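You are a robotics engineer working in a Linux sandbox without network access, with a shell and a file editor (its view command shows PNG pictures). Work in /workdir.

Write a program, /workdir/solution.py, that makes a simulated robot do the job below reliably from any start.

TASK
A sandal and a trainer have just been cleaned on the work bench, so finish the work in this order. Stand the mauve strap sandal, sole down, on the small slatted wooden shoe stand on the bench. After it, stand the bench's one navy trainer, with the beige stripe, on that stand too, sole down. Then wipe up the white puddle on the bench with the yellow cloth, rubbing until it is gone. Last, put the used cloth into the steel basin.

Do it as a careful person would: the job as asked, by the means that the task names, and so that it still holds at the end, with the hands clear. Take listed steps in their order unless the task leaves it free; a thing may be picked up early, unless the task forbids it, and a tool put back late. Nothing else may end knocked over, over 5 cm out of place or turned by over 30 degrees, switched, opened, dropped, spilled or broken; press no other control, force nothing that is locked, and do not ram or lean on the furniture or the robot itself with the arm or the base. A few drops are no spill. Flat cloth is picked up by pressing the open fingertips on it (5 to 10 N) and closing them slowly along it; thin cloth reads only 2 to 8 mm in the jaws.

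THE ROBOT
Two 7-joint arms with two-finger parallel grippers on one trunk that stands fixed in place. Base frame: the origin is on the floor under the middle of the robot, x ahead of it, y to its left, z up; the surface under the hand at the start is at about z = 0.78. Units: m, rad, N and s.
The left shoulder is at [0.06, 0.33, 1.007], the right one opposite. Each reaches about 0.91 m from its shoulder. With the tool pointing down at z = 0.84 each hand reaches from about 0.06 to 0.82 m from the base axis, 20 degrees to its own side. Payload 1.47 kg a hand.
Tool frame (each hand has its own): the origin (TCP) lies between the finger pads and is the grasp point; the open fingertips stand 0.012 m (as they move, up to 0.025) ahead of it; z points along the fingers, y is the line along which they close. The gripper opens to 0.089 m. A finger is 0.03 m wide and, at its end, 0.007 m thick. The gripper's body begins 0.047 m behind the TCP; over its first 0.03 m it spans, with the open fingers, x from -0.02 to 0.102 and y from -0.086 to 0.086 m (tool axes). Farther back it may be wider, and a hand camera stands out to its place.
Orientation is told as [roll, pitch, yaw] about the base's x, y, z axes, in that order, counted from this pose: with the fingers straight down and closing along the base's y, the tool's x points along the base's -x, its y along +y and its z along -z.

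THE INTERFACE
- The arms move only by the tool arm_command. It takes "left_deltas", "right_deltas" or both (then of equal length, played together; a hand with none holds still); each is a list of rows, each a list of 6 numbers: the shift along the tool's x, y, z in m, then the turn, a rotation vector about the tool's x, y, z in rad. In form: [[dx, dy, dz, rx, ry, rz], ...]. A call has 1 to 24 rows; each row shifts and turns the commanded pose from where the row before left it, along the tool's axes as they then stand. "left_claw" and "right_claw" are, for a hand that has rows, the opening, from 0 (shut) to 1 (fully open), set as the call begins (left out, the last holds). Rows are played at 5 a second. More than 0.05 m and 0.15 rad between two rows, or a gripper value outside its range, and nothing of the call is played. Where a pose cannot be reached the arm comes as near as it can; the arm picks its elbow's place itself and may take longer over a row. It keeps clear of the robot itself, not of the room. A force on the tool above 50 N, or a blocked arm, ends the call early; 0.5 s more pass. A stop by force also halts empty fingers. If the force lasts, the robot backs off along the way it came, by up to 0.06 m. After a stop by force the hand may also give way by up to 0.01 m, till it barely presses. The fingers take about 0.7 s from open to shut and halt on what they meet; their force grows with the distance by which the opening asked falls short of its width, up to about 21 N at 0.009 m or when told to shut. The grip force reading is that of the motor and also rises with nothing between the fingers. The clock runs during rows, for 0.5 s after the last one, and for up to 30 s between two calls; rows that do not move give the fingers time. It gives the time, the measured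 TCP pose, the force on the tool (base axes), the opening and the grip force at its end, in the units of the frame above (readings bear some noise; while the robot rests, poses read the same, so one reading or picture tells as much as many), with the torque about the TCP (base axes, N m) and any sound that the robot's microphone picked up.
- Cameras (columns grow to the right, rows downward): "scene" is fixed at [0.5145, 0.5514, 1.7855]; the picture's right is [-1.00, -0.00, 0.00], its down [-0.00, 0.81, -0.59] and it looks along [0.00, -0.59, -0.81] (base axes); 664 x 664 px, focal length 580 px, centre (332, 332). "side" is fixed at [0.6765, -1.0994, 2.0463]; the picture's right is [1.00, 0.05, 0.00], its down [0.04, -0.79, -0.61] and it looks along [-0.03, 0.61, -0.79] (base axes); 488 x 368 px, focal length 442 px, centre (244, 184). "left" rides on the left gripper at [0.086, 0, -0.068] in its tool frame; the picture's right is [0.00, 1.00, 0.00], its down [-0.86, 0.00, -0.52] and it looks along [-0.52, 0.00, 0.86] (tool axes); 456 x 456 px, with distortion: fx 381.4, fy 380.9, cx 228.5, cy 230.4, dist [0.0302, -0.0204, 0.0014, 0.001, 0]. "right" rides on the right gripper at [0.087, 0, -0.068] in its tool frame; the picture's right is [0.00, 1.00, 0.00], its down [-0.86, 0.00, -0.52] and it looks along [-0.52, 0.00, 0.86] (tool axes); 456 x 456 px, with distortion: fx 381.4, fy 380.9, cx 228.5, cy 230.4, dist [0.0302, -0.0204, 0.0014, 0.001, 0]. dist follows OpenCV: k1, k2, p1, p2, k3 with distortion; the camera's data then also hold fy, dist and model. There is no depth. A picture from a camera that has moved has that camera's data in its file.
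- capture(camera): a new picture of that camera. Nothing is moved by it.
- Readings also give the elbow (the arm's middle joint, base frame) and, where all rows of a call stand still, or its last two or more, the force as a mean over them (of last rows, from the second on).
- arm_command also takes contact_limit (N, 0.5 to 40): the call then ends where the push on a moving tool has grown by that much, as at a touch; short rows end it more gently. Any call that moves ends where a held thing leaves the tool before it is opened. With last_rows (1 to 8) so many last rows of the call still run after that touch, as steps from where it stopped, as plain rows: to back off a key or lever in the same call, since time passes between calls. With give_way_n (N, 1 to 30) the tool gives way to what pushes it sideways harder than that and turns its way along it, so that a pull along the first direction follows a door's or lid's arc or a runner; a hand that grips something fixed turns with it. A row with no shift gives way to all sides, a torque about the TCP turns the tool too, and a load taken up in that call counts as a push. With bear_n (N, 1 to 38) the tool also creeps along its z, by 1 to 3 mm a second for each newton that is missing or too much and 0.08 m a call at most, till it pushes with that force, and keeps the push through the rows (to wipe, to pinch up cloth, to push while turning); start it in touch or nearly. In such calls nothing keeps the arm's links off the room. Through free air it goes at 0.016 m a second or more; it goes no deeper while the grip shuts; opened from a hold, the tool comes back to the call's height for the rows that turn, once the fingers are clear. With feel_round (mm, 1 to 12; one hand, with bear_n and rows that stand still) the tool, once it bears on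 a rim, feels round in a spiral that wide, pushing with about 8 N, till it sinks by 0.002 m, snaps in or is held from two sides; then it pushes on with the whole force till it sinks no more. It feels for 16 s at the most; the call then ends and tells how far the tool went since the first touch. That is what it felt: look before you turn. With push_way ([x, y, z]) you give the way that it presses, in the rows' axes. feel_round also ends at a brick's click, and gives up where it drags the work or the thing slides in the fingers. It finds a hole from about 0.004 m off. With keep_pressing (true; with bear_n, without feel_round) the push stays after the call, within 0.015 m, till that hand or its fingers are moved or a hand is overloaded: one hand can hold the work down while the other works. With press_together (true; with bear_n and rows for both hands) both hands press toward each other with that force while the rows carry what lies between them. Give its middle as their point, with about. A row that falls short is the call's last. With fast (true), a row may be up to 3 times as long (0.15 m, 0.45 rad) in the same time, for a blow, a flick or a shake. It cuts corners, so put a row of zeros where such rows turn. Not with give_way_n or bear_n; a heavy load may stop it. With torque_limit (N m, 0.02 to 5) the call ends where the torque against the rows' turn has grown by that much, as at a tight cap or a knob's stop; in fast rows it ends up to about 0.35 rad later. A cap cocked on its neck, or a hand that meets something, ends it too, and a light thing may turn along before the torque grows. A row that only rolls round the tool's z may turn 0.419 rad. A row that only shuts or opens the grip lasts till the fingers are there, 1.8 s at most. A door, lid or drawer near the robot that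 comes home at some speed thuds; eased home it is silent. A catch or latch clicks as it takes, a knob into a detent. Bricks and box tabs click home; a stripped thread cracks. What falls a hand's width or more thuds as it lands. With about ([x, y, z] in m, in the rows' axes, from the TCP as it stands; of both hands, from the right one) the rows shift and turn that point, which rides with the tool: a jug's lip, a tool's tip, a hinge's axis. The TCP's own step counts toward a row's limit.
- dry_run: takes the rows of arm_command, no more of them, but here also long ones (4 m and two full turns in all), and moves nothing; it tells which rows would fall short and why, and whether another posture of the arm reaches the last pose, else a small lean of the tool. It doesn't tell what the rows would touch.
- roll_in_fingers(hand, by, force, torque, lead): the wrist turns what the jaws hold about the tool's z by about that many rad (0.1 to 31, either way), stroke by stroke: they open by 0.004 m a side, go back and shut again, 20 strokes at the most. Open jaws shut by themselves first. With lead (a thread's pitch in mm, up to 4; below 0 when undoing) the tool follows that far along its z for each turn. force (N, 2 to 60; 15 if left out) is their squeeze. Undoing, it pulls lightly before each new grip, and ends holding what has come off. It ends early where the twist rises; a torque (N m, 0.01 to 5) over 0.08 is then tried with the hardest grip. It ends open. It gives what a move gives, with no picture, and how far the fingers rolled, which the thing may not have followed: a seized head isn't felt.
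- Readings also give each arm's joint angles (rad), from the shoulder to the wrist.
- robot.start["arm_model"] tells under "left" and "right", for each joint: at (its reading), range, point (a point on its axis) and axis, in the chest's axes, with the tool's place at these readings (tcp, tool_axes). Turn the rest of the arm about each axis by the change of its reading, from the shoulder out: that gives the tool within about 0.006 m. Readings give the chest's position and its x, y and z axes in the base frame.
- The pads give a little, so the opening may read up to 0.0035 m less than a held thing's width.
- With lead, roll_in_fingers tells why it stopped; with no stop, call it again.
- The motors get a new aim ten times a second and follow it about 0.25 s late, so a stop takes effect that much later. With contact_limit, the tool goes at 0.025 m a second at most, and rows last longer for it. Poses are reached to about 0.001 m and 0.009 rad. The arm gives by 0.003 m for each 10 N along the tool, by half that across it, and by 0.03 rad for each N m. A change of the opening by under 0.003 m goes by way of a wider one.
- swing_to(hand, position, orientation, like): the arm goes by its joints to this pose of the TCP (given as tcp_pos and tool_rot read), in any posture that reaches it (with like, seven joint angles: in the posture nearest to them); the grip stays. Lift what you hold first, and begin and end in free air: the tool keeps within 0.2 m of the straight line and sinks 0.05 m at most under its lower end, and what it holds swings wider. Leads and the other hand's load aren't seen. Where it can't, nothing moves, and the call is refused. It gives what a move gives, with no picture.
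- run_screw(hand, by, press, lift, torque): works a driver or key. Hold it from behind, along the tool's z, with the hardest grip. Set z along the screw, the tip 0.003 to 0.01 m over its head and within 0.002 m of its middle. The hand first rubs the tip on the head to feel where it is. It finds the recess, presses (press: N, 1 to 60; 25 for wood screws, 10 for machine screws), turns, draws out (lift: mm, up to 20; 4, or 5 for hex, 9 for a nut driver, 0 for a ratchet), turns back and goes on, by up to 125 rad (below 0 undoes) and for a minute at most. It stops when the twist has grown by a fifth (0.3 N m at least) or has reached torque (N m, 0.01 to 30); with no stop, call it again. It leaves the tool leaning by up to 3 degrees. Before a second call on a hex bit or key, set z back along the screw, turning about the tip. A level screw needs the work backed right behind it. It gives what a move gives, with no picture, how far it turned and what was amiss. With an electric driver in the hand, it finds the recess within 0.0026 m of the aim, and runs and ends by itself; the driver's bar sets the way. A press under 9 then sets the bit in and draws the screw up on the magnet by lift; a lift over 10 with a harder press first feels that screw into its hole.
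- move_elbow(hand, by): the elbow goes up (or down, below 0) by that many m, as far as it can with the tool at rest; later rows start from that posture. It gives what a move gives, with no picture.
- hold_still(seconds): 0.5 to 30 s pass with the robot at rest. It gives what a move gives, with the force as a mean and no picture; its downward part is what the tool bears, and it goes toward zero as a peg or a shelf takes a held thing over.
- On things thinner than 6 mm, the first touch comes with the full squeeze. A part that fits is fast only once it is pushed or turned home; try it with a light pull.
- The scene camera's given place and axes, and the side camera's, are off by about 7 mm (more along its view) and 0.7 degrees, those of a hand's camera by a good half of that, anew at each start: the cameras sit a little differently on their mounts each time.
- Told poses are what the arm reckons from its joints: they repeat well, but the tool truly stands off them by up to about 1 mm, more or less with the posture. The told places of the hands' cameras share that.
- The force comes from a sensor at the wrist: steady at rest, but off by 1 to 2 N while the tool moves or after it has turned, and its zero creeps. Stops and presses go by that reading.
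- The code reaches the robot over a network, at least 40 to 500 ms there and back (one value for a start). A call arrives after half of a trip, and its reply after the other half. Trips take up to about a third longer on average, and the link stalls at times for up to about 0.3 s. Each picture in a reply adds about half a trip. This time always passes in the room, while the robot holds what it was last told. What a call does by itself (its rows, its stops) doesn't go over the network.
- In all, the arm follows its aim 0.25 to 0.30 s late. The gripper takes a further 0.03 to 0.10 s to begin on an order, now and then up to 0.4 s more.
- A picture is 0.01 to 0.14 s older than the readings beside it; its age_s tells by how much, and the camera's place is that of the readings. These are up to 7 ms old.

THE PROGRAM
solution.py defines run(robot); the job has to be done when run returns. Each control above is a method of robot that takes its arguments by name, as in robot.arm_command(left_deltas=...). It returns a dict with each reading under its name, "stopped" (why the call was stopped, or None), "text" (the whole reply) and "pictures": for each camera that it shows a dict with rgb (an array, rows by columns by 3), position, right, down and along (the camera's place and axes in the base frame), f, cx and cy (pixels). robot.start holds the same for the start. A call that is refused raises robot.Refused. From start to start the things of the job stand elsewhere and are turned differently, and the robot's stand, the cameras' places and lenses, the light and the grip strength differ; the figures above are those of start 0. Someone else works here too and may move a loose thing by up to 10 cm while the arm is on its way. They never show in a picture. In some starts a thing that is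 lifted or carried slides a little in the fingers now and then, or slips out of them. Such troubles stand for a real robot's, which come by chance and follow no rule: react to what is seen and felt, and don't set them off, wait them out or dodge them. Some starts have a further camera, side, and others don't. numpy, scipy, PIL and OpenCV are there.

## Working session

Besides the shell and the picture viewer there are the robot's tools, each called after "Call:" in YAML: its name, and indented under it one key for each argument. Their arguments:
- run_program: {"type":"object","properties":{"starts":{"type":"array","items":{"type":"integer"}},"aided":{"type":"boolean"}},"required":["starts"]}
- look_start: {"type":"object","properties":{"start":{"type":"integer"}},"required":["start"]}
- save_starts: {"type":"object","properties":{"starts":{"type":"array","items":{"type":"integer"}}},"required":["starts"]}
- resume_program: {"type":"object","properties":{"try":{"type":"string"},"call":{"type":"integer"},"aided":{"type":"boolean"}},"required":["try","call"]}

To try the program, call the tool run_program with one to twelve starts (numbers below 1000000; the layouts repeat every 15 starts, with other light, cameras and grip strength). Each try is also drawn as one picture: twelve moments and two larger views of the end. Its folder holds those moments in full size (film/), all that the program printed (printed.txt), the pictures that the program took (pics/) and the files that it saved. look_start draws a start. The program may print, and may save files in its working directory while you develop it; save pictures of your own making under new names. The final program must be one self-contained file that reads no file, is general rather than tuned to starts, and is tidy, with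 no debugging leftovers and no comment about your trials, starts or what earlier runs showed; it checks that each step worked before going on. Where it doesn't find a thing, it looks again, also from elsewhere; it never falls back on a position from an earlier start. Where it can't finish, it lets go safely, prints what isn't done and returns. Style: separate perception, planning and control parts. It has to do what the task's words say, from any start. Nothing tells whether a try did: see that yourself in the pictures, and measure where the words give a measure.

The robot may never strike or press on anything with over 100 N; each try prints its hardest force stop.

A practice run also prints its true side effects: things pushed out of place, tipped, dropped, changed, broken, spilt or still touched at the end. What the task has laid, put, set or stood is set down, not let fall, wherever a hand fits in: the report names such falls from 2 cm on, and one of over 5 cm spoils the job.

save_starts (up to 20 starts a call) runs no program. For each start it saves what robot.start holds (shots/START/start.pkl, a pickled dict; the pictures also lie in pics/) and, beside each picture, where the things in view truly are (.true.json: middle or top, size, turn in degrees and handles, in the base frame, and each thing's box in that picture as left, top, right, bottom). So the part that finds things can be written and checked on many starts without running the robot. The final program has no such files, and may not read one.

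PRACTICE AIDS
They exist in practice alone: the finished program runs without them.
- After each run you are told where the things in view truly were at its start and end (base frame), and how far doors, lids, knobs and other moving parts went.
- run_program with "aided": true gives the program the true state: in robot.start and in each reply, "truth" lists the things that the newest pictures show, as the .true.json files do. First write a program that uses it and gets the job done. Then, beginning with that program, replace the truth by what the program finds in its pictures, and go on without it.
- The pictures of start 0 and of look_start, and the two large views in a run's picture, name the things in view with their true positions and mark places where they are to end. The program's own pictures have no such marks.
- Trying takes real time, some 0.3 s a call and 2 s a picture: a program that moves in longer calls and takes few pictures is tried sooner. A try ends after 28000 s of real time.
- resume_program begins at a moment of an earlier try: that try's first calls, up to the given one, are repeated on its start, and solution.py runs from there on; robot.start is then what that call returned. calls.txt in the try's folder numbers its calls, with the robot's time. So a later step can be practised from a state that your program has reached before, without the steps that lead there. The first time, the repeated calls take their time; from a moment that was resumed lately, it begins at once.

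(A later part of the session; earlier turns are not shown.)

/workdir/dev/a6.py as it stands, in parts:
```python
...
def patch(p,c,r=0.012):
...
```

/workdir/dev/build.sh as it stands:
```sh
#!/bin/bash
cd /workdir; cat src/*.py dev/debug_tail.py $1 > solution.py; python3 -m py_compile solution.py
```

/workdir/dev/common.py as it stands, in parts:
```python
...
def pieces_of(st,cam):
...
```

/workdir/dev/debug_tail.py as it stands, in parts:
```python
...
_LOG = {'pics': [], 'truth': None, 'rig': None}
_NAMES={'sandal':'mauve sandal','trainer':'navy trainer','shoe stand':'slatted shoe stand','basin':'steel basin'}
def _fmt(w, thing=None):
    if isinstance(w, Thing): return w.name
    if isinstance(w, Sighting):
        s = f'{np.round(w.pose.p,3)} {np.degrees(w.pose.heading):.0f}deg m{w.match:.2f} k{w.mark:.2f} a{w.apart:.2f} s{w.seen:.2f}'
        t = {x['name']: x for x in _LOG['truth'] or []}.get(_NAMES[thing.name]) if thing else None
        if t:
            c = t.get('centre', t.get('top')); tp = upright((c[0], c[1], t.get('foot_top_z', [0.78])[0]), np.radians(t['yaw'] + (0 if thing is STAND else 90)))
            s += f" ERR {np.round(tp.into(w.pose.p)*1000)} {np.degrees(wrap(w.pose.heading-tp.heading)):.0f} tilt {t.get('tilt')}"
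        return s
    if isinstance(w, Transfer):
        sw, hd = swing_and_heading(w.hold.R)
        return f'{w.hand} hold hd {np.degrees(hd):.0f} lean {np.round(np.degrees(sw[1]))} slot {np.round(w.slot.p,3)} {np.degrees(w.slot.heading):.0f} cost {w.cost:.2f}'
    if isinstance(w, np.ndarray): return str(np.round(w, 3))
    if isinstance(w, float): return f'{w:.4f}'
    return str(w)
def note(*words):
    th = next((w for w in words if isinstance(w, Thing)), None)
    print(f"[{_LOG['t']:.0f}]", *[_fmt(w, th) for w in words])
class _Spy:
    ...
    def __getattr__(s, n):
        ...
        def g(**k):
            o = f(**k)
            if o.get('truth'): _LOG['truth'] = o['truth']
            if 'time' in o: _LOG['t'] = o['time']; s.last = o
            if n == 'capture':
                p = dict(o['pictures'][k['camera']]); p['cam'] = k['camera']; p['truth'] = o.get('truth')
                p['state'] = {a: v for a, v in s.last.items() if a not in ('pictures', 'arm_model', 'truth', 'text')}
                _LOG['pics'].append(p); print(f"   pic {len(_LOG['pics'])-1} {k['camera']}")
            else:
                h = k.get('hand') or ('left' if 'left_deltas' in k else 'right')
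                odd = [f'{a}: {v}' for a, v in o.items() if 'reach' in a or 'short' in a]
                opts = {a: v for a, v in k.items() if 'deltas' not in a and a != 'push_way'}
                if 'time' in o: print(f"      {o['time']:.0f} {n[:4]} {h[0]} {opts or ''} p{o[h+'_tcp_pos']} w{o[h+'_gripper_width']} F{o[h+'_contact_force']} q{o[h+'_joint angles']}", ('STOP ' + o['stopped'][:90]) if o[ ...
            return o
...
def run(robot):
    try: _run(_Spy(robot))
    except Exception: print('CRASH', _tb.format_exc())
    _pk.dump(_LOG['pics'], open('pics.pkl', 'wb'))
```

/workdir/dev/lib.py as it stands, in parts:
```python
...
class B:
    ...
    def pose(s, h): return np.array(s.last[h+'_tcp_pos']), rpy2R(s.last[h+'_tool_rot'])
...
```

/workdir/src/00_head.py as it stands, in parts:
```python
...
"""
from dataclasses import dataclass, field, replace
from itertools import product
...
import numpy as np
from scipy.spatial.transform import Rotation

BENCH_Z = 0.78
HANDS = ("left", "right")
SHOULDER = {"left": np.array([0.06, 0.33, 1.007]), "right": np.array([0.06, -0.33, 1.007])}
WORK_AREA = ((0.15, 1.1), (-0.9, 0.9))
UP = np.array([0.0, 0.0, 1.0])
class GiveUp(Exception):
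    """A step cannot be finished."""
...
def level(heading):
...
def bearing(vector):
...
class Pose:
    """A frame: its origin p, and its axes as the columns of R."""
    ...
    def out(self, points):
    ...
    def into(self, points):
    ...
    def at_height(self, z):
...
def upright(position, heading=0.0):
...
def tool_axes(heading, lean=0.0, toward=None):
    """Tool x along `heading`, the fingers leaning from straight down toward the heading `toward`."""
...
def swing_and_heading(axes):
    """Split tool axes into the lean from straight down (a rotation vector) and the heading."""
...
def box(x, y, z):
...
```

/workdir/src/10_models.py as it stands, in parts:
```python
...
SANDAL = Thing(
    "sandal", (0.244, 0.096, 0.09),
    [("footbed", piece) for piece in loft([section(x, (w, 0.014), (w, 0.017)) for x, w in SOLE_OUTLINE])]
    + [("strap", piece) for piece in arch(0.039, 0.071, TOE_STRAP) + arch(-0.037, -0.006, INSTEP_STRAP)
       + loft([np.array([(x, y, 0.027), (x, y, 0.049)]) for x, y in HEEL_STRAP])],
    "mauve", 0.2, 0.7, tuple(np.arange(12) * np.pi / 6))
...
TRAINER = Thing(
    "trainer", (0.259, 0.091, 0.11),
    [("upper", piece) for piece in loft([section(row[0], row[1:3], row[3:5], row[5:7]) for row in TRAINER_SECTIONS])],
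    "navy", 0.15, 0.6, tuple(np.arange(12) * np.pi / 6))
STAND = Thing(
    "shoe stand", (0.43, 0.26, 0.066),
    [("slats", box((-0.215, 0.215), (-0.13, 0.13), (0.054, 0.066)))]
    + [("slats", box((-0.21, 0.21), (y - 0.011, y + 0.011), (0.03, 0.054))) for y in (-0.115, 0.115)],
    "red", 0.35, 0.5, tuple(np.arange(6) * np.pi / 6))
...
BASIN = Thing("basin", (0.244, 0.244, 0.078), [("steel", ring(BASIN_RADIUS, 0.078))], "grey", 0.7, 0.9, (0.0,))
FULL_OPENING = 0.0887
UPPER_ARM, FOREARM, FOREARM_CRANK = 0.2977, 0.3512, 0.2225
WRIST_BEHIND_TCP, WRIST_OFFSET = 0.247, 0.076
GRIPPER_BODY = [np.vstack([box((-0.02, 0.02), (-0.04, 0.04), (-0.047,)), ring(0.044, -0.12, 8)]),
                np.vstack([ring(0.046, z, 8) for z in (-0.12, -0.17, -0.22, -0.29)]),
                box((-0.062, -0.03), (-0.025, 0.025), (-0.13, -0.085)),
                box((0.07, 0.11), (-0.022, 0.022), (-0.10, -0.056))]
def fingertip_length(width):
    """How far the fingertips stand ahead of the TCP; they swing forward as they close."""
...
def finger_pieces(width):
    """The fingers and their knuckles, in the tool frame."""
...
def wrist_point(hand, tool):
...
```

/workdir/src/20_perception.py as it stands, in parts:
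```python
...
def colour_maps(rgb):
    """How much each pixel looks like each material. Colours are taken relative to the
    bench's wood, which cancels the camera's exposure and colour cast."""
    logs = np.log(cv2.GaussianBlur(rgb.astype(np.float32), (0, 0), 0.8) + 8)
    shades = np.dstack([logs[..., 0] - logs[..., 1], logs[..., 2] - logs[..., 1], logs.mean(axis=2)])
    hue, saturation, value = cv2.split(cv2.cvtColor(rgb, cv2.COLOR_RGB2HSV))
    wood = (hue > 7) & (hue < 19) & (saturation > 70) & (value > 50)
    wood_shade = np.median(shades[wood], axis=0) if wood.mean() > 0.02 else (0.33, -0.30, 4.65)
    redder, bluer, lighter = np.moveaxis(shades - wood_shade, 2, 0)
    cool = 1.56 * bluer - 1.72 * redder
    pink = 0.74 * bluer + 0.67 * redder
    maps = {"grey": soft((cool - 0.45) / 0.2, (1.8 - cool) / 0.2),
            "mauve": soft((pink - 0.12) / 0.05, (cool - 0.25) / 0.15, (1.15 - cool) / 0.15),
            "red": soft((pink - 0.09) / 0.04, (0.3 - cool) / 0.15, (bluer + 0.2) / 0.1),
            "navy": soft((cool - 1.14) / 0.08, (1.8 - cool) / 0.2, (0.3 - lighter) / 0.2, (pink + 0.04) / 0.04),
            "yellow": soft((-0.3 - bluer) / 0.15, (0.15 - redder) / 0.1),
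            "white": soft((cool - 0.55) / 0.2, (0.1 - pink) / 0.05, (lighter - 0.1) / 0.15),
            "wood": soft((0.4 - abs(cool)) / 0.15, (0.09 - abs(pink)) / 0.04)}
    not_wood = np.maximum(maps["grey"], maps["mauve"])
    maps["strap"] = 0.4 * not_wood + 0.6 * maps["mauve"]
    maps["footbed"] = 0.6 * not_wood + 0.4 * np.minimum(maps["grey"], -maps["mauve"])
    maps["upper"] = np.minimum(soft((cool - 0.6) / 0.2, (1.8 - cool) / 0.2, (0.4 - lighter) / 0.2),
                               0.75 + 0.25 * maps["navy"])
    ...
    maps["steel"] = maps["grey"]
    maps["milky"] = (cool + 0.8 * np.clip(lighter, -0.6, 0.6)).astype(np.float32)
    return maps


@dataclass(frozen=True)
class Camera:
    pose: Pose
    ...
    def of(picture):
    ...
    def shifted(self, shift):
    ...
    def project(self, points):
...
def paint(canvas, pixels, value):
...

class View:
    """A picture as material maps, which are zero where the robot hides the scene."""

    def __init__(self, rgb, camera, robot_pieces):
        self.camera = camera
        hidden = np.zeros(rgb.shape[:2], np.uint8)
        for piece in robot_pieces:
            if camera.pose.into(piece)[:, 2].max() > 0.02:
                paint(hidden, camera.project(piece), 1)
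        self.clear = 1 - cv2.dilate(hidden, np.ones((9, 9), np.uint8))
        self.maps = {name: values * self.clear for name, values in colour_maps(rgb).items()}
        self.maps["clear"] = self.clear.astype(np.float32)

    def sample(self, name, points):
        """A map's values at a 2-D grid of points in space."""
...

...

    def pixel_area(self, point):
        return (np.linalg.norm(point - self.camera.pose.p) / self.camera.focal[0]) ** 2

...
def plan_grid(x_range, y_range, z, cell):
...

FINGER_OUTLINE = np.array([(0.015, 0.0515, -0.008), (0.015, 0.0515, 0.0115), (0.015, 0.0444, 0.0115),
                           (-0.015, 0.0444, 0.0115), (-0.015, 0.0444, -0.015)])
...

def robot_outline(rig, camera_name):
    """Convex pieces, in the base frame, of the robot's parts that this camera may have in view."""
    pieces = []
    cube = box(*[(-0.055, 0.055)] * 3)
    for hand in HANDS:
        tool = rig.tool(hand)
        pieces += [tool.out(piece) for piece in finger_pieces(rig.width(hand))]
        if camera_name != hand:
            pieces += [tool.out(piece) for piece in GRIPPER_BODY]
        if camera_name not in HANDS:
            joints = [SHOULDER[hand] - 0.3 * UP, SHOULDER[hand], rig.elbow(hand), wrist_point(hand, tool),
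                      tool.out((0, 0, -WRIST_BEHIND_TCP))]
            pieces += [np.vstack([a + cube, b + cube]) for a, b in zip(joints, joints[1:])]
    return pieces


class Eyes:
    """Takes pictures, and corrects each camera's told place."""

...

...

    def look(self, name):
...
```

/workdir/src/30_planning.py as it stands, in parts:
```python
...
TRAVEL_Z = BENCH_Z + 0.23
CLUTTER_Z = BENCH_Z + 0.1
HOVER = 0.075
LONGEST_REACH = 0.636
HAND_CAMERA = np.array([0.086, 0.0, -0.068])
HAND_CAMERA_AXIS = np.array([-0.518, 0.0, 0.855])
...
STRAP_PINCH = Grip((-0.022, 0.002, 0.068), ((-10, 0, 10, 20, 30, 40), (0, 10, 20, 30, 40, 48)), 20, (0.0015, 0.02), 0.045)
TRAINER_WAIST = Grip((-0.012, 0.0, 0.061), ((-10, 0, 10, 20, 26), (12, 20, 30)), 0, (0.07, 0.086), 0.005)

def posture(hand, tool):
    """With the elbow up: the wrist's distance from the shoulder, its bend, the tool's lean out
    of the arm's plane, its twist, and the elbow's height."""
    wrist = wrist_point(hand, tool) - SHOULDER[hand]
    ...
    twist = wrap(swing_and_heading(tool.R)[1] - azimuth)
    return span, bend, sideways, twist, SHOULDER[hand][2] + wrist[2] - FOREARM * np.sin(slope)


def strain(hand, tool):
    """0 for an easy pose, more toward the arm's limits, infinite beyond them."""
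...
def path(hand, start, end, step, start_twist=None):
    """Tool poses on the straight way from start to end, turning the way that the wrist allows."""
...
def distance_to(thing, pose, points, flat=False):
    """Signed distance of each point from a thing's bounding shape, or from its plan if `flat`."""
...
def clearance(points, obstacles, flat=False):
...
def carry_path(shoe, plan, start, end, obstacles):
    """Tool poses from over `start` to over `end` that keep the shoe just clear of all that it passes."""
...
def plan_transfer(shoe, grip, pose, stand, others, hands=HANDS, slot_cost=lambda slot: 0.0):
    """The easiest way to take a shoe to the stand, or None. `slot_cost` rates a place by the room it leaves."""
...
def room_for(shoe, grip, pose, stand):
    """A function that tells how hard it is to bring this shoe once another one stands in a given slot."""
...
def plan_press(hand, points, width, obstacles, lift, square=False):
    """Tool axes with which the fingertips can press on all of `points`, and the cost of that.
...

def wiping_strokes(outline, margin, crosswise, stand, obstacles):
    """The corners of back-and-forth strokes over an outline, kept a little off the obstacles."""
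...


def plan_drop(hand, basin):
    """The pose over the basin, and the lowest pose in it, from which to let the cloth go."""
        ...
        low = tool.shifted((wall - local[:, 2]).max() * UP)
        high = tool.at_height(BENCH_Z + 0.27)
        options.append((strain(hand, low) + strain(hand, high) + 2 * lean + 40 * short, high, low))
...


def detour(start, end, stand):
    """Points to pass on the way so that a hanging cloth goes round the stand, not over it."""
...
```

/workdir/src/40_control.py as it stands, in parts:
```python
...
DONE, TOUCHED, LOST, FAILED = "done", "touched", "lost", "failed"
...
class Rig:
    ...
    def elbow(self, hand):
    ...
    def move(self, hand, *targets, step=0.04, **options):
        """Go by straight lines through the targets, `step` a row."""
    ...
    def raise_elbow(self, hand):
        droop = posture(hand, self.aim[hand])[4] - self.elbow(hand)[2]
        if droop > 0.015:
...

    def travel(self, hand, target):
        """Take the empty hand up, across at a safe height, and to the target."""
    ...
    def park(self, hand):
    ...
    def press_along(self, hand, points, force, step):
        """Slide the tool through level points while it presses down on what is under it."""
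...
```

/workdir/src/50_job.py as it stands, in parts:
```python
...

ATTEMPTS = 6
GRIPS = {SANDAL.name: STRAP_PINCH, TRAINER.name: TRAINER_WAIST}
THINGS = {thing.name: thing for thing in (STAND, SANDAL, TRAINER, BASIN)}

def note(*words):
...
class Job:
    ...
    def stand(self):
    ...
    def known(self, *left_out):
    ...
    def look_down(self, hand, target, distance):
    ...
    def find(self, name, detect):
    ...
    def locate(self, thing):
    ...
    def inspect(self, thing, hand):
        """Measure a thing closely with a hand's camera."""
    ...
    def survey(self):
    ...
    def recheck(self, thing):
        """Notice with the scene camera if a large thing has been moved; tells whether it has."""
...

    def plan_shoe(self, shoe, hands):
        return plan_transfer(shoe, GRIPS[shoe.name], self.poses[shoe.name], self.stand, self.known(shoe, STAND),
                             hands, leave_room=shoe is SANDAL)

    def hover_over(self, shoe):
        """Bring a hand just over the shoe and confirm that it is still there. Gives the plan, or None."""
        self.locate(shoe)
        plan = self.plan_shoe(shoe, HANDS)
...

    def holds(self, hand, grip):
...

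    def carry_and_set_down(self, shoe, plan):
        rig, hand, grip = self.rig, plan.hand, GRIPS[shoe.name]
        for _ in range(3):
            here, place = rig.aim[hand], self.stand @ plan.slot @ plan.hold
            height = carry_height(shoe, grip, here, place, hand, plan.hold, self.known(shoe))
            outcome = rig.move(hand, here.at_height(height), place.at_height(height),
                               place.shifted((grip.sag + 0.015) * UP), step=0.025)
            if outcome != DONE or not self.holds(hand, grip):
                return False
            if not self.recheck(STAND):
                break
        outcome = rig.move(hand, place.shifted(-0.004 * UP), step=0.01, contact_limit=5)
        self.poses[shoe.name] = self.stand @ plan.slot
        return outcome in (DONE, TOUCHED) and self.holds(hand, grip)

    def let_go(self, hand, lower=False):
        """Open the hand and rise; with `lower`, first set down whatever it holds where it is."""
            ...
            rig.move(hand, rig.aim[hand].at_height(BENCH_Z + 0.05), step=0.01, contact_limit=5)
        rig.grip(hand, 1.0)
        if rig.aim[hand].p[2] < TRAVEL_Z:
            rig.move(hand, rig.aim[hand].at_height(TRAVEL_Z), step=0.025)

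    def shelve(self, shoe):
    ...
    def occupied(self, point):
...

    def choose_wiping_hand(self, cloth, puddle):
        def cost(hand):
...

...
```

View /workdir/view/m.png

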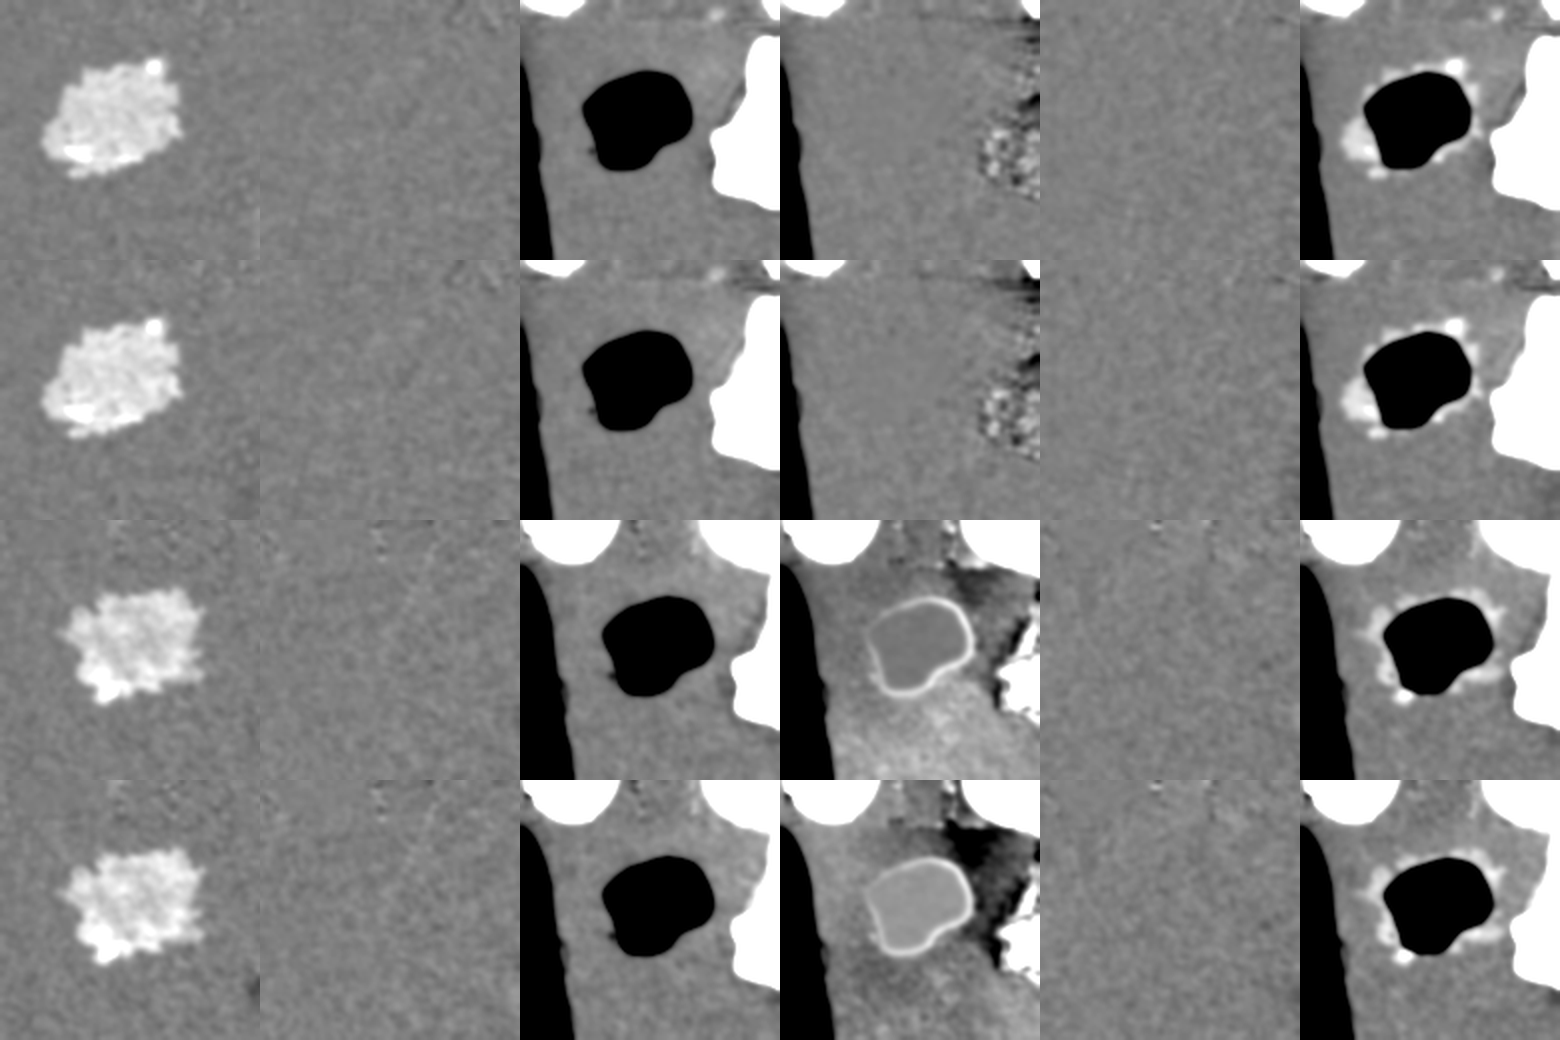

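```bash
cd /workdir && python3 - <<'E'
p='src/20_perception.py'; s=open(p).read()
s=s.replace('''    maps["milky"] = (cool + 0.8 * np.clip(lighter, -0.6, 0.6)).astype(np.float32)
''','''    maps["pallor"] = cool.astype(np.float32)
''')
a=s.index('@dataclass(frozen=True)\nclass Patch:'); b=s.index('FINGER_OUTLINE =')
s=s[:a]+'''CELL = 0.002


def grown(mask, cells):
    return cv2.dilate(mask.astype(np.uint8), np.ones((2 * cells + 1,) * 2, np.uint8)) > 0


def shrunk(mask, cells):
    return ~grown(~mask, cells)


@dataclass(frozen=True)
class Patch:
    """A region of one colour: its points, how deep inside it each lies, and how much of its border is bare wood."""
    points: np.ndarray
    depths: np.ndarray
    on_wood: float

    @property
    def heart(self):
        return self.points[np.argmax(self.depths)]

    @property
    def area(self):
        return len(self.points) * CELL ** 2


def patches(view, name, z):
    """The regions that look like a material, as laid on the level z, the largest first."""
    grid = plan_grid(*WORK_AREA, z, CELL)
    mask = grown(shrunk(view.sample(name, grid) > 0, 1), 1)
    wood = np.maximum(view.sample("wood", grid), view.sample("red", grid)) > 0
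    found = []
    for contour in cv2.findContours(mask.astype(np.uint8), cv2.RETR_EXTERNAL, cv2.CHAIN_APPROX_NONE)[0]:
        if cv2.contourArea(contour) * CELL ** 2 > 5e-4:
            region = cv2.drawContours(np.zeros(mask.shape, np.uint8), [contour], -1, 1, -1)
            depths = CELL * cv2.GaussianBlur(cv2.distanceTransform(region, cv2.DIST_L2, 5), (0, 0), 3)
            inside = mask & (region > 0)
            found.append(Patch(grid[inside], depths[inside], float(wood[grown(region, 4) & ~grown(region, 1)].mean())))
    return sorted(found, key=lambda patch: -patch.area)


def find_cloth(view, z=BENCH_Z + 0.025):
    return next((patch for patch in patches(view, "yellow", z) if patch.area > 0.003), None)


def find_puddle(view, occupied):
    """The largest white patch that has bare bench round it and is not part of a known thing."""
    return next((patch for patch in patches(view, "white", BENCH_Z)
                 if 0.002 < patch.area < 0.03 and patch.on_wood > 0.6 and not occupied(patch.heart)), None)


class PuddleWatch:
    """Follows the wiping in the pictures of one fixed camera; even a thin film makes the wood paler."""

    def __init__(self, view, puddle):
        x, y, _ = puddle.points.mean(axis=0)
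        self.grid = plan_grid((x - 0.12, x + 0.12), (y - 0.12, y + 0.12), BENCH_Z, CELL)
        self.first, self.first_seen = self.last, self.last_seen = self.read(view)
        wood = view.sample("wood", self.grid) > 0
        self.wet = cKDTree(puddle.points).query(self.grid)[0] < 0.015
        self.bare = shrunk(wood, 2)
        self.bench = shrunk(wood | self.wet, 3)

    def read(self, view):
        seen = shrunk((view.sample("clear", self.grid) > 0.99) & (view.sample("yellow", self.grid) <= 0), 5)
        return cv2.GaussianBlur(view.sample("pallor", self.grid), (0, 0), 1.2), seen

    def traces(self, view):
        """Points that are hidden, are still wet, or have only come clean since the picture before."""
        now, seen = self.read(view)
        dry = self.bare & seen & self.first_seen
        if dry.sum() < 500:
            return self.grid[self.wet]
        now -= np.median((now - self.first)[dry])
        marks = self.wet & ~(seen & self.last_seen) \\
            | seen & (dry & (now > self.first + 0.14) | self.wet & (now > 0.7)
                      | self.bench & self.last_seen & (self.last > now + 0.12))
        self.last, self.last_seen = now, seen
        return self.grid[shrunk(marks, 1)]


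'''+s[b:]
a=s.index('def robot_outline('); b=s.index('class Eyes:')
s=s[:a]+'''def robot_outline(rig, camera_name):
    """Convex pieces, in the base frame, of the robot's parts that this camera may have in view."""
    pieces = []
    for hand in HANDS:
        tool = rig.tool(hand)
        pieces += [tool.out(piece) for piece in finger_pieces(rig.width(hand))]
        if camera_name != hand:
            pieces += [tool.out(piece) for piece in GRIPPER_BODY]
        if camera_name not in HANDS:
            pieces += arm_pieces(hand, tool, rig.elbow(hand))
    return pieces


'''+s[b:]
s=s.replace('''class View:
    """A picture as material maps, which are zero where the robot hides the scene."""

    def __init__(self, rgb, camera, robot_pieces):
        self.camera = camera
        hidden = np.zeros(rgb.shape[:2], np.uint8)
        for piece in robot_pieces:
            if camera.pose.into(piece)[:, 2].max() > 0.02:
                paint(hidden, camera.project(piece), 1)
        self.clear = 1 - cv2.dilate(hidden, np.ones((9, 9), np.uint8))
''','''def clear_of(pieces, camera, shape):
    """A mask of the picture that is 1 where none of the convex pieces is in the way."""
    hidden = np.zeros(shape, np.uint8)
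    for piece in pieces:
        if camera.pose.into(piece)[:, 2].max() > 0.02:
            paint(hidden, camera.project(piece), 1)
    return 1 - cv2.dilate(hidden, np.ones((9, 9), np.uint8))


class View:
    """A picture as material maps, which are zero where the robot hides the scene."""

    def __init__(self, rgb, camera, robot_pieces):
        self.camera = camera
        self.clear = clear_of(robot_pieces, camera, rgb.shape[:2])
''')
s=s.replace('''    def pixel_area(self, point):''','''    def share_hidden(self, points, pieces):
        """The share of the points that these convex pieces would hide."""
        columns, rows = np.clip(self.camera.project(points), 0, np.array(self.clear.shape[::-1]) - 1).astype(int).T
        return 1 - clear_of(pieces, self.camera, self.clear.shape)[rows, columns].mean()

    def pixel_area(self, point):''')
open(p,'w').write(s)

p='src/00_head.py'; s=open(p).read()
s=s.replace("dataclass, field, replace","dataclass, replace").replace("from scipy.spatial.transform","from scipy.spatial import cKDTree\nfrom scipy.spatial.transform")
open(p,'w').write(s)

p='src/10_models.py'; s=open(p).read()
s+='''

def arm_pieces(hand, tool, elbow):
    joints = [SHOULDER[hand] - 0.3 * UP, SHOULDER[hand], elbow, wrist_point(hand, tool), tool.out((0, 0, -WRIST_BEHIND_TCP))]
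    cube = box(*[(-0.055, 0.055)] * 3)
    return [np.vstack([a + cube, b + cube]) for a, b in zip(joints, joints[1:])]
'''
open(p,'w').write(s)

p='src/30_planning.py'; s=open(p).read()
s=s.replace("of the arm's plane, its twist, and the elbow's height.","of the arm's plane, its twist, and the elbow's place.")
s=s.replace("    return span, bend, sideways, twist, SHOULDER[hand][2] + wrist[2] - FOREARM * np.sin(slope)\n",
"    elbow = SHOULDER[hand] + wrist - FOREARM * (np.cos(slope) * level(azimuth) + np.sin(slope) * UP)\n    return span, bend, sideways, twist, elbow\n")
s=s.replace("(0.07, 0.086), 0.005)","(0.07, 0.086), 0.015)")
a=s.index('def wiping_strokes('); b=s.index('def plan_drop(')
s=s[:a]+'''def pinch_spot(cloth, stand, basin, obstacles):
    """The point under the cloth, on the bench, the stand or the basin's floor, where it is best pinched."""
    points = cloth.points
    room = np.min([distance_to(thing, pose, points, True) for thing, pose in obstacles], axis=0)
    on_stand = np.min([-distance_to(STAND, stand, points, True)]
                      + [distance_to(thing, pose, points, True) for thing, pose in obstacles if thing is not STAND], axis=0)
    in_basin = 0.07 - np.linalg.norm(basin.into(points)[:, :2], axis=1)
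    rooms = np.array([room, on_stand, in_basin])
    support, index = np.unravel_index(np.argmax(cloth.depths - 3 * np.maximum(0, 0.05 - rooms)), rooms.shape)
    return np.array([*points[index, :2], BENCH_Z + (0.0, STAND.size[2], 0.003)[support]]), (None, STAND, BASIN)[support]


def wiping_strokes(wet, margin, crosswise, stand, obstacles):
    """The corners of back-and-forth strokes over the wet points, kept a little off the obstacles."""
    frame = upright(wet.mean(axis=0), stand.heading + (np.pi / 2 if crosswise else 0))
    local = frame.into(wet)
    low, high = local.min(axis=0) - margin, local.max(axis=0) + margin
    corners = []
    for index, y in enumerate(np.linspace(low[1], high[1], int(np.ceil((high[1] - low[1]) / 0.025)) + 1)):
        lane = frame.out(box(np.linspace(low[0], high[0], 30), (y,), (0,)))
        lane = [point for point in lane if clearance(point, obstacles, True) > 0.04]
        corners += [lane[0], lane[-1]][::1 if index % 2 else -1] if lane else []
    return np.array(corners)


def plan_stand_by(hand, wet, view, stand):
    """A pose over the bench in which the arm and its hanging cloth leave a fixed camera's view of the wet place free."""
    centre = wet.mean(axis=0)
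    around = centre + 1.6 * (wet[::7] - centre)
    options = []
    for along, back in product((-0.4, -0.3, -0.22, 0.22, 0.3, 0.4), (0.0, 0.04)):
        point = centre + along * stand.R[:, 0] - back * level(bearing(stand.p - centre)) + CLOTH_HANG * UP
        for lean in (0.0, 0.35):
            tool = Pose(point, tool_axes(bearing(point - SHOULDER[hand]), lean))
            pieces = arm_pieces(hand, tool, posture(hand, tool)[4]) + [tool.out(piece) for piece in GRIPPER_BODY] \\
                + [point + box((-0.05, 0.05), (-0.05, 0.05), (0.0, -CLOTH_HANG))]
            options.append((30 * view.share_hidden(around, pieces) + strain(hand, tool) + 2 * abs(along) + 5 * back + lean
                            + 2 * abs(point[1] - SHOULDER[hand][1]), tool))
    return min(options, key=lambda option: option[0])[1]


'''+s[b:]
s=s.replace("HOVER = 0.075\n","HOVER = 0.075\nCLOTH_HANG = 0.2\n").replace("high = tool.at_height(BENCH_Z + 0.27)","high = tool.at_height(BENCH_Z + BASIN.size[2] + CLOTH_HANG - 0.01)")
open(p,'w').write(s)

p='src/40_control.py'; s=open(p).read()
s=s.replace("posture(hand, self.aim[hand])[4] - self.elbow(hand)[2]","(posture(hand, self.aim[hand])[4] - self.elbow(hand))[2]")
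open(p,'w').write(s)

p='src/50_job.py'; s=open(p).read()
a=s.index('    def plan_shoe('); b=s.index('    def hover_over(')
s=s[:a]+'''    def plan_shoe(self, shoe, hands):
        rating = {}
        if shoe is SANDAL and TRAINER.name in self.poses:
            rating["slot_cost"] = room_for(TRAINER, TRAINER_WAIST, self.poses[TRAINER.name], self.stand)
        return plan_transfer(shoe, GRIPS[shoe.name], self.poses[shoe.name], self.stand, self.known(shoe, STAND), hands, **rating)

'''+s[b:]
a=s.index('    def carry_and_set_down('); b=s.index('    def let_go(')
s=s[:a]+'''    def carry_and_set_down(self, shoe, plan):
        rig, hand, grip = self.rig, plan.hand, plan.grip
        for _ in range(3):
            place = self.stand @ plan.slot @ plan.release
            way = carry_path(shoe, plan, rig.aim[hand], place, self.known(shoe))
            if rig.move(hand, *way, step=0.03) != DONE or not self.holds(hand, grip):
                return False
            if not self.recheck(STAND):
                break
        outcome = rig.move(hand, place.shifted(-0.004 * UP), step=0.01, contact_limit=5)
        self.poses[shoe.name] = self.stand @ plan.slot
        return outcome in (DONE, TOUCHED) and self.holds(hand, grip)

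'''+s[b:]
a=s.index('    def choose_wiping_hand(')
s=s[:a]+'''    def holds_cloth(self, hand):
        return 0.0012 < self.rig.width(hand) < 0.02

    def choose_wiping_hand(self, cloth, puddle):
        def cost(hand):
            return min(50, plan_press(hand, [cloth.heart], FULL_OPENING, self.known(), CLOTH_HANG, True)[0]) \\
                + min(50, plan_press(hand, puddle.points[::200], 0.0, self.known(), 0.15)[0]) \\
                + min(50, plan_drop(hand, self.poses[BASIN.name])[0])
        return min(HANDS, key=cost)

    def pinch_cloth(self, hand):
        rig = self.rig
        cloth = find_cloth(self.look_down(hand, self.find("cloth", find_cloth).heart, 0.32))
        if cloth is None:
            return False
        spot, support = pinch_spot(cloth, self.stand, self.poses[BASIN.name], self.known())
        width = FULL_OPENING * (0.6 if support is BASIN else 1.0)
        cost, axes = plan_press(hand, [spot], width, self.known(support), CLOTH_HANG, True)
        note("cloth", spot, cloth.area, cost)
        pick = Pose(spot - fingertip_length(width) * axes[:, 2], axes)
        if not np.isfinite(cost) or rig.travel(hand, pick.shifted(0.11 * UP)) != DONE:
            return False
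        if self.eyes.look(hand).sample("yellow", plan_grid(*(spot[:2, None] + (-0.01, 0.01)), spot[2] + 0.02, CELL)).mean() < 0:
            return False
        rig.grip(hand, width / FULL_OPENING)
        rig.move(hand, pick.shifted(-0.005 * UP), step=0.01, contact_limit=4)
        rig.grip(hand, 0.0, bear_n=5)
        lifted = rig.aim[hand].at_height(BENCH_Z + CLOTH_HANG + (0.0 if support is None else BASIN.size[2]))
        return self.holds_cloth(hand) and rig.move(hand, lifted, step=0.025) == DONE and self.holds_cloth(hand)

    def take_cloth(self, hand):
        for _ in range(ATTEMPTS):
            if self.holds_cloth(hand):
                return
            self.let_go(hand)
            if self.pinch_cloth(hand):
                return
        raise GiveUp("the cloth could not be picked up")

    def carry_cloth(self, hand, *targets):
        here = self.rig.aim[hand]
        round_stand = [Pose(point, here.R) for point in detour(here.p, targets[0].p, self.stand)]
        return self.rig.move(hand, *round_stand, *targets, step=0.03) == DONE and self.holds_cloth(hand)

    def rub(self, hand, wet, margin, crosswise):
        """One pass of strokes over the wet place; tells whether it was made in full."""
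        rig = self.rig
        strokes = wiping_strokes(wet, margin, crosswise, self.stand, self.known())
        cost, axes = plan_press(hand, strokes, 0.0, self.known(), 0.15)
        note("rub", cost, len(strokes))
        back = -fingertip_length(0.0) * axes[:, 2]
        first = Pose(wet.mean(axis=0) + back, axes)
        if not self.carry_cloth(hand, first.at_height(BENCH_Z + CLOTH_HANG), first.shifted(0.04 * UP)):
            return False
        rig.move(hand, first.shifted(-0.005 * UP), step=0.01, contact_limit=4)
        outcome = rig.press_along(hand, list(strokes + back) + [first.p], 7, 0.02)
        rig.move(hand, rig.aim[hand].at_height(BENCH_Z + CLOTH_HANG), step=0.03)
        return outcome == DONE and self.holds_cloth(hand)

    def wipe(self):
        """Rub till a further pass finds nothing left to take up. Gives the hand that holds the cloth."""
        for hand in HANDS:
            self.rig.park(hand)
        puddle = self.find("puddle", lambda view: find_puddle(view, self.occupied))
        self.locate(BASIN)
        hand = self.choose_wiping_hand(self.find("cloth", find_cloth), puddle)
        scene = self.eyes.look("scene")
        watch = PuddleWatch(scene, puddle)
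        self.inspect(BASIN, hand)
        wet = (find_puddle(self.look_down(hand, puddle.heart, 0.32), self.occupied) or puddle).points
        stand_by = plan_stand_by(hand, wet, scene, self.stand)
        note("puddle", hand, puddle.heart, puddle.area, stand_by.p)
        passes = 0
        for _ in range(MOST_PASSES):
            self.take_cloth(hand)
            if not (self.rub(hand, wet, min(-0.015 + 0.015 * passes, 0.01), passes % 2) and self.carry_cloth(hand, stand_by)):
                continue
            passes += 1
            traces = watch.traces(self.eyes.look("scene"))
            note("traces", len(traces))
            if len(traces) == 0:
                return hand
            if passes > 2:
                wet = np.vstack([wet, traces])
        self.put_away(hand)
        raise GiveUp("traces of the puddle still show")

    def lay_in_basin(self, hand):
        rig = self.rig
        for _ in range(3):
            cost, high, low = plan_drop(hand, self.poses[BASIN.name])
            note("drop", cost, low.p)
            if not self.carry_cloth(hand, high):
                return False
            if not self.recheck(BASIN):
                break
        outcome = rig.move(hand, low, step=0.015, contact_limit=6)
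        laid = outcome in (DONE, TOUCHED) and self.holds_cloth(hand)
        rig.grip(hand, 0.6)
        rig.move(hand, high, step=0.025)
        return laid

    def cloth_is_in_basin(self, hand):
        basin = self.poses[BASIN.name]
        view = self.look_down(hand, basin.p + 0.04 * UP, 0.33)
        cloth = find_cloth(view, BENCH_Z + BASIN.size[2])
        note("in basin", cloth and np.percentile(distance_to(BASIN, basin, cloth.points, True), [50, 95, 100]))
        return cloth is not None and np.mean(distance_to(BASIN, basin, cloth.points, True) < 0) > 0.95

    def put_away(self, hand):
        for _ in range(ATTEMPTS):
            self.take_cloth(hand)
            laid = self.lay_in_basin(hand)
            self.let_go(hand)
            if laid and self.cloth_is_in_basin(hand):
                return
        raise GiveUp("the cloth is not in the basin")

    def withdraw(self):
        for hand in HANDS:
            self.let_go(hand, lower=True)
            self.rig.park(hand)


def run(robot):
    job = Job(robot)
    try:
        job.survey()
        job.shelve(SANDAL)
        job.shelve(TRAINER)
        job.put_away(job.wipe())
    except GiveUp as reason:
        print("Not done:", reason)
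    job.withdraw()
'''
s=s.replace("ATTEMPTS = 6\n","ATTEMPTS = 6\nMOST_PASSES = 9\n")
s=s.replace('''        rig.grip(hand, 1.0)
        if rig.aim[hand].p[2] < TRAVEL_Z:''','''        if rig.width(hand) < FULL_OPENING - 0.002:
            rig.grip(hand, 1.0)
        if rig.aim[hand].p[2] < TRAVEL_Z - 0.01:''')
open(p,'w').write(s)

p='dev/debug_tail.py'; s=open(p).read()
s=s.replace("lean {np.round(np.degrees(sw[1]))} slot","lean {np.round(np.degrees(sw[1]))}>{np.round(np.degrees(swing_and_heading(w.release.R)[0][1]))} slot")
s=s.replace("    _pk.dump(_LOG['pics'], open('pics.pkl', 'wb'))","    _pk.dump(_LOG['pics'], open('pics.pkl', 'wb'))\n    print(('.'*99+'\\n')*0)")
open(p,'w').write(s)
E
dev/build.sh; python3 - <<'E'
import pickle,sys,numpy as np
sys.path.insert(0,'/workdir/dev')
from common import *
for r,(sx,sy) in (('005_start0',(0.657,-0.025)),('005_start1',(0.607,0.225))):
    P=pickle.load(open(f'/workdir/runs/{r}/pics.pkl','rb'))
    V=lambda i: View(P[i]['rgb'],Camera.of(P[i]),pieces_of(P[i]['state'],'scene'))
    v=V(0); pud=find_puddle(v,lambda p:False); print(pud.heart,pud.area); w=PuddleWatch(v,pud)
    print([len(w.traces(V(i))) for i in (21,22,23,24)])
    print(plan_stand_by('right',pud.points,v,upright((sx,sy,0.78),np.pi/2)).p, v.camera.pose.p)
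E
```

```text
[4.48000000e-01 7.77156117e-16 7.80000000e-01] 0.006716
[1840, 2373, 0, 0]
[ 0.44562001 -0.30345444  0.98      ] [0.5145 0.5514 1.7855]
[0.392 0.23  0.78 ] 0.006744
[1784, 2031, 0, 0]
[ 0.38995492 -0.07394781  0.98      ] [0.8407 1.0162 2.0636]
```

```bash
cd /workdir && python3 - <<'E'
p='dev/debug_tail.py'; s=open(p).read()
s=s.replace("def _fmt(","_LINES=[]\ndef _pr(*a): _LINES.append(' '.join(str(x) for x in a))\ndef _fmt(",1)
s=s.replace('    print(f"[{_LOG','    _pr(f"[{_LOG').replace('; print(f"   pic','; _pr(f"   pic').replace("if 'time' in o: print(","if 'time' in o: _pr(")
s=s.replace("    print(('.'*99+'\\n')*0)","    open('log.txt','w').write('\\n'.join(_LINES)+'\\n')")
open(p,'w').write(s)
E
dev/build.sh; tail -12 solution.py | cut -c1-150
```

```text
                h = k.get('hand') or ('left' if 'left_deltas' in k else 'right')
                odd = [f'{a}: {v}' for a, v in o.items() if 'reach' in a or 'short' in a]
                opts = {a: v for a, v in k.items() if 'deltas' not in a and a != 'push_way'}
                if 'time' in o: _pr(f"      {o['time']:.0f} {n[:4]} {h[0]} {opts or ''} p{o[h+'_tcp_pos']} w{o[h+'_gripper_width']} F{o[h+'_contact_fo
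            return o
        return g
_run = run
def run(robot):
    try: _run(_Spy(robot))
    except Exception: print('CRASH', _tb.format_exc())
    _pk.dump(_LOG['pics'], open('pics.pkl', 'wb'))
    open('log.txt','w').write('\n'.join(_LINES)+'\n')
```

Call:
run_program:
  starts: [2,5,8,7,6,12]
  aided: true

```text
start 2: the program ran to its end; ended at 241 s after 98 calls; force stops 0; side effects: none; picture: runs/006_start2/film.png
truly, at the start (base frame, m): mauve sandal middle [0.597, 0.295, 0.798], turned 103.0 degrees; slatted shoe stand top [0.707, -0.175, 0.846], turned -90.0 degrees; navy trainer middle [0.45, 0.01, 0.836], turned -90.0 degrees; yellow cloth middle [0.475, -0.325, 0.796], its own corners [[0.395, -0.31, 0.781], [0.469, -0.379, 0.78], [0.572, -0.362, 0.815], [0.449, -0.277, 0.802]], 21% lying open; steel basin middle [0.779, -0.585, 0.819], turned 28.0 degrees; sandal toe strap middle [0.543, 0.283, 0.814], its own corners [[0.569, 0.24, 0.786], [0.548, 0.333, 0.786], [0.517, 0.326, 0.786], [0.538, 0.233, 0.786]], 71% lying open
truly, at the end (base frame, m): mauve sandal middle [0.721, -0.024, 0.864], turned 91.0 degrees; slatted shoe stand top [0.707, -0.175, 0.846], turned -90.0 degrees; navy trainer middle [0.705, -0.204, 0.902], turned -90.0 degrees; yellow cloth middle [0.782, -0.583, 0.808], its own corners [[0.687, -0.569, 0.797], [0.806, -0.588, 0.785], [0.828, -0.546, 0.785], [0.741, -0.522, 0.784]], 13% lying open; steel basin middle [0.779, -0.585, 0.819], turned 28.0 degrees
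truly, parts that move: small spray bottle trigger turns from 0 (shut) to 20 (open) degrees: -0 at the start, -0 to -0 on the way, -0 at the end

start 5: the program ran to its end; ended at 78 s after 41 calls; force stops 0; side effects: none; picture: runs/006_start5/film.png
truly, at the start (base frame, m): mauve sandal middle [0.768, 0.291, 0.798], turned 99.0 degrees; slatted shoe stand top [0.857, -0.025, 0.846], turned -90.0 degrees; navy trainer middle [0.6, 0.16, 0.836], turned -90.0 degrees; yellow cloth middle [0.625, -0.175, 0.796], its own corners [[0.545, -0.16, 0.781], [0.619, -0.229, 0.78], [0.722, -0.212, 0.815], [0.599, -0.127, 0.802]], 21% lying open; steel basin middle [0.714, -0.407, 0.819], turned 179.0 degrees; black school shoe middle [0.81, 0.588, 0.822], turned -89.0 degrees; black school shoe middle [0.822, 0.701, 0.823], turned -87.0 degrees
truly, at the end (base frame, m): mauve sandal middle [0.865, 0.118, 0.864], turned 103.0 degrees; slatted shoe stand top [0.857, -0.025, 0.846], turned -90.0 degrees; navy trainer middle [0.6, 0.16, 0.836], turned -90.0 degrees; yellow cloth middle [0.625, -0.175, 0.796], its own corners [[0.545, -0.16, 0.781], [0.619, -0.229, 0.78], [0.722, -0.212, 0.815], [0.599, -0.127, 0.802]], 21% lying open; steel basin middle [0.714, -0.407, 0.819], turned 179.0 degrees
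truly, parts that move: small spray bottle trigger turns from 0 (shut) to 20 (open) degrees: -0 at the start, -0 to -0 on the way, -0 at the end
Not done: the sandal could not be stood on the stand

start 8: the program ran to its end; ended at 81 s after 41 calls; force stops 0; side effects: none; picture: runs/006_start8/film.png
truly, at the start (base frame, m): mauve sandal middle [0.75, 0.442, 0.798], turned 52.0 degrees; slatted shoe stand top [0.857, 0.075, 0.846], turned -90.0 degrees; navy trainer middle [0.6, 0.26, 0.836], turned -90.0 degrees; yellow cloth middle [0.625, -0.075, 0.796], its own corners [[0.545, -0.06, 0.781], [0.619, -0.129, 0.78], [0.722, -0.112, 0.815], [0.599, -0.027, 0.802]], 21% lying open; steel basin middle [0.8, -0.27, 0.819], turned -90.0 degrees
truly, at the end (base frame, m): mauve sandal middle [0.852, 0.039, 0.864], turned 93.0 degrees; slatted shoe stand top [0.857, 0.075, 0.846], turned -90.0 degrees; navy trainer middle [0.6, 0.26, 0.836], turned -90.0 degrees; yellow cloth middle [0.625, -0.075, 0.796], its own corners [[0.545, -0.06, 0.781], [0.619, -0.129, 0.78], [0.722, -0.112, 0.815], [0.599, -0.027, 0.802]], 21% lying open; steel basin middle [0.8, -0.27, 0.819], turned -90.0 degrees
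truly, parts that move: small spray bottle trigger turns from 0 (shut) to 20 (open) degrees: -0 at the start, -0 to -0 on the way, -0 at the end; right bench drawer slides from 0 (shut) to 320 (open) mm: 0 at the start, 0 to 0 on the way, 0 at the end
Not done: the sandal could not be stood on the stand

start 7: the program ran to its end; ended at 93 s after 41 calls; force stops 0; side effects: none; picture: runs/006_start7/film.png
truly, at the start (base frame, m): mauve sandal middle [0.616, 0.184, 0.798], turned -99.0 degrees; slatted shoe stand top [0.707, -0.175, 0.846], turned -90.0 degrees; navy trainer middle [0.45, 0.01, 0.836], turned -90.0 degrees; yellow cloth middle [0.475, -0.325, 0.796], its own corners [[0.395, -0.31, 0.781], [0.469, -0.379, 0.78], [0.572, -0.362, 0.815], [0.449, -0.277, 0.802]], 21% lying open; steel basin middle [0.828, -0.595, 0.819], turned -131.0 degrees; black school shoe middle [0.66, 0.438, 0.822], turned -89.0 degrees; black school shoe middle [0.672, 0.551, 0.823], turned -87.0 degrees; sandal heel strap middle [0.534, 0.199, 0.818], its own corners [[0.582, 0.229, 0.807], [0.571, 0.154, 0.807], [0.571, 0.154, 0.829], [0.582, 0.229, 0.829]], 23% lying open; sandal instep strap middle [0.596, 0.195, 0.843], its own corners [[0.586, 0.229, 0.804], [0.574, 0.153, 0.804], [0.604, 0.148, 0.804], [0.615, 0.224, 0.804]], 52% lying open
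truly, at the end (base frame, m): mauve sandal middle [0.714, -0.027, 0.864], turned -90.0 degrees; slatted shoe stand top [0.707, -0.175, 0.846], turned -90.0 degrees; navy trainer middle [0.45, 0.01, 0.836], turned -90.0 degrees; yellow cloth middle [0.475, -0.325, 0.796], its own corners [[0.395, -0.31, 0.781], [0.469, -0.379, 0.78], [0.572, -0.362, 0.815], [0.449, -0.277, 0.802]], 21% lying open; steel basin middle [0.828, -0.595, 0.819], turned -131.0 degrees
truly, parts that move: small spray bottle trigger turns from 0 (shut) to 20 (open) degrees: -0 at the start, -0 to -0 on the way, -0 at the end
Not done: the sandal could not be stood on the stand

start 6: the program ran to its end; ended at 234 s after 124 calls; force stops 0; side effects: none; picture: runs/006_start6/film.png
truly, at the start (base frame, m): mauve sandal middle [0.467, 0.627, 0.798], turned -153.0 degrees; slatted shoe stand top [0.607, 0.225, 0.846], turned -90.0 degrees; navy trainer middle [0.35, 0.41, 0.836], turned -90.0 degrees; yellow cloth middle [0.375, 0.075, 0.796], its own corners [[0.295, 0.09, 0.781], [0.369, 0.021, 0.78], [0.472, 0.038, 0.815], [0.349, 0.123, 0.802]], 21% lying open; steel basin middle [0.793, -0.17, 0.819], turned 92.0 degrees; crumb of dried mud middle [0.465, -0.32, 0.786], turned -50.0 degrees; slatted shoe stand middle [0.607, 0.225, 0.813], turned -90.0 degrees; crumb of dried mud middle [0.456, -0.397, 0.787], turned 30.0 degrees
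truly, at the end (base frame, m): mauve sandal middle [0.609, 0.168, 0.864], turned 91.0 degrees; slatted shoe stand top [0.607, 0.225, 0.846], turned -90.0 degrees; navy trainer middle [0.618, 0.318, 0.902], turned -90.0 degrees; yellow cloth middle [0.802, -0.162, 0.805], its own corners [[0.856, -0.179, 0.795], [0.757, -0.147, 0.788], [0.865, -0.199, 0.785], [0.806, -0.122, 0.798]], 12% lying open; steel basin middle [0.793, -0.17, 0.819], turned 92.0 degrees
truly, parts that move: small spray bottle trigger turns from 0 (shut) to 20 (open) degrees: -0 at the start, -0 to -0 on the way, -0 at the end; light switch rocker turns from -7 (shut) to 7 (open) degrees: 7 at the start, 7 to 7 on the way, 7 at the end

start 12: the program ran to its end; ended at 232 s after 95 calls; force stops 0; side effects: none; picture: runs/006_start12/film.png
truly, at the start (base frame, m): mauve sandal middle [0.644, 0.631, 0.798], turned 180.0 degrees; slatted shoe stand top [0.607, 0.225, 0.846], turned -90.0 degrees; navy trainer middle [0.35, 0.41, 0.836], turned -90.0 degrees; yellow cloth middle [0.375, 0.075, 0.796], its own corners [[0.295, 0.09, 0.781], [0.369, 0.021, 0.78], [0.472, 0.038, 0.815], [0.349, 0.123, 0.802]], 21% lying open; steel basin middle [0.693, -0.255, 0.819], turned 54.0 degrees; slatted shoe stand middle [0.607, 0.225, 0.813], turned -90.0 degrees
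truly, at the end (base frame, m): mauve sandal middle [0.608, 0.347, 0.864], turned 90.0 degrees; slatted shoe stand top [0.607, 0.225, 0.846], turned -90.0 degrees; navy trainer middle [0.607, 0.2, 0.902], turned -89.0 degrees; yellow cloth middle [0.694, -0.249, 0.803], its own corners [[0.723, -0.226, 0.789], [0.637, -0.246, 0.785], [0.736, -0.288, 0.784], [0.707, -0.206, 0.789]], 13% lying open; steel basin middle [0.693, -0.255, 0.819], turned 54.0 degrees
truly, parts that move: small spray bottle trigger turns from 0 (shut) to 20 (open) degrees: -0 at the start, -0 to -0 on the way, -0 at the end; light switch rocker turns from -7 (shut) to 7 (open) degrees: 7 at the start, 7 to 7 on the way, 7 at the end
```

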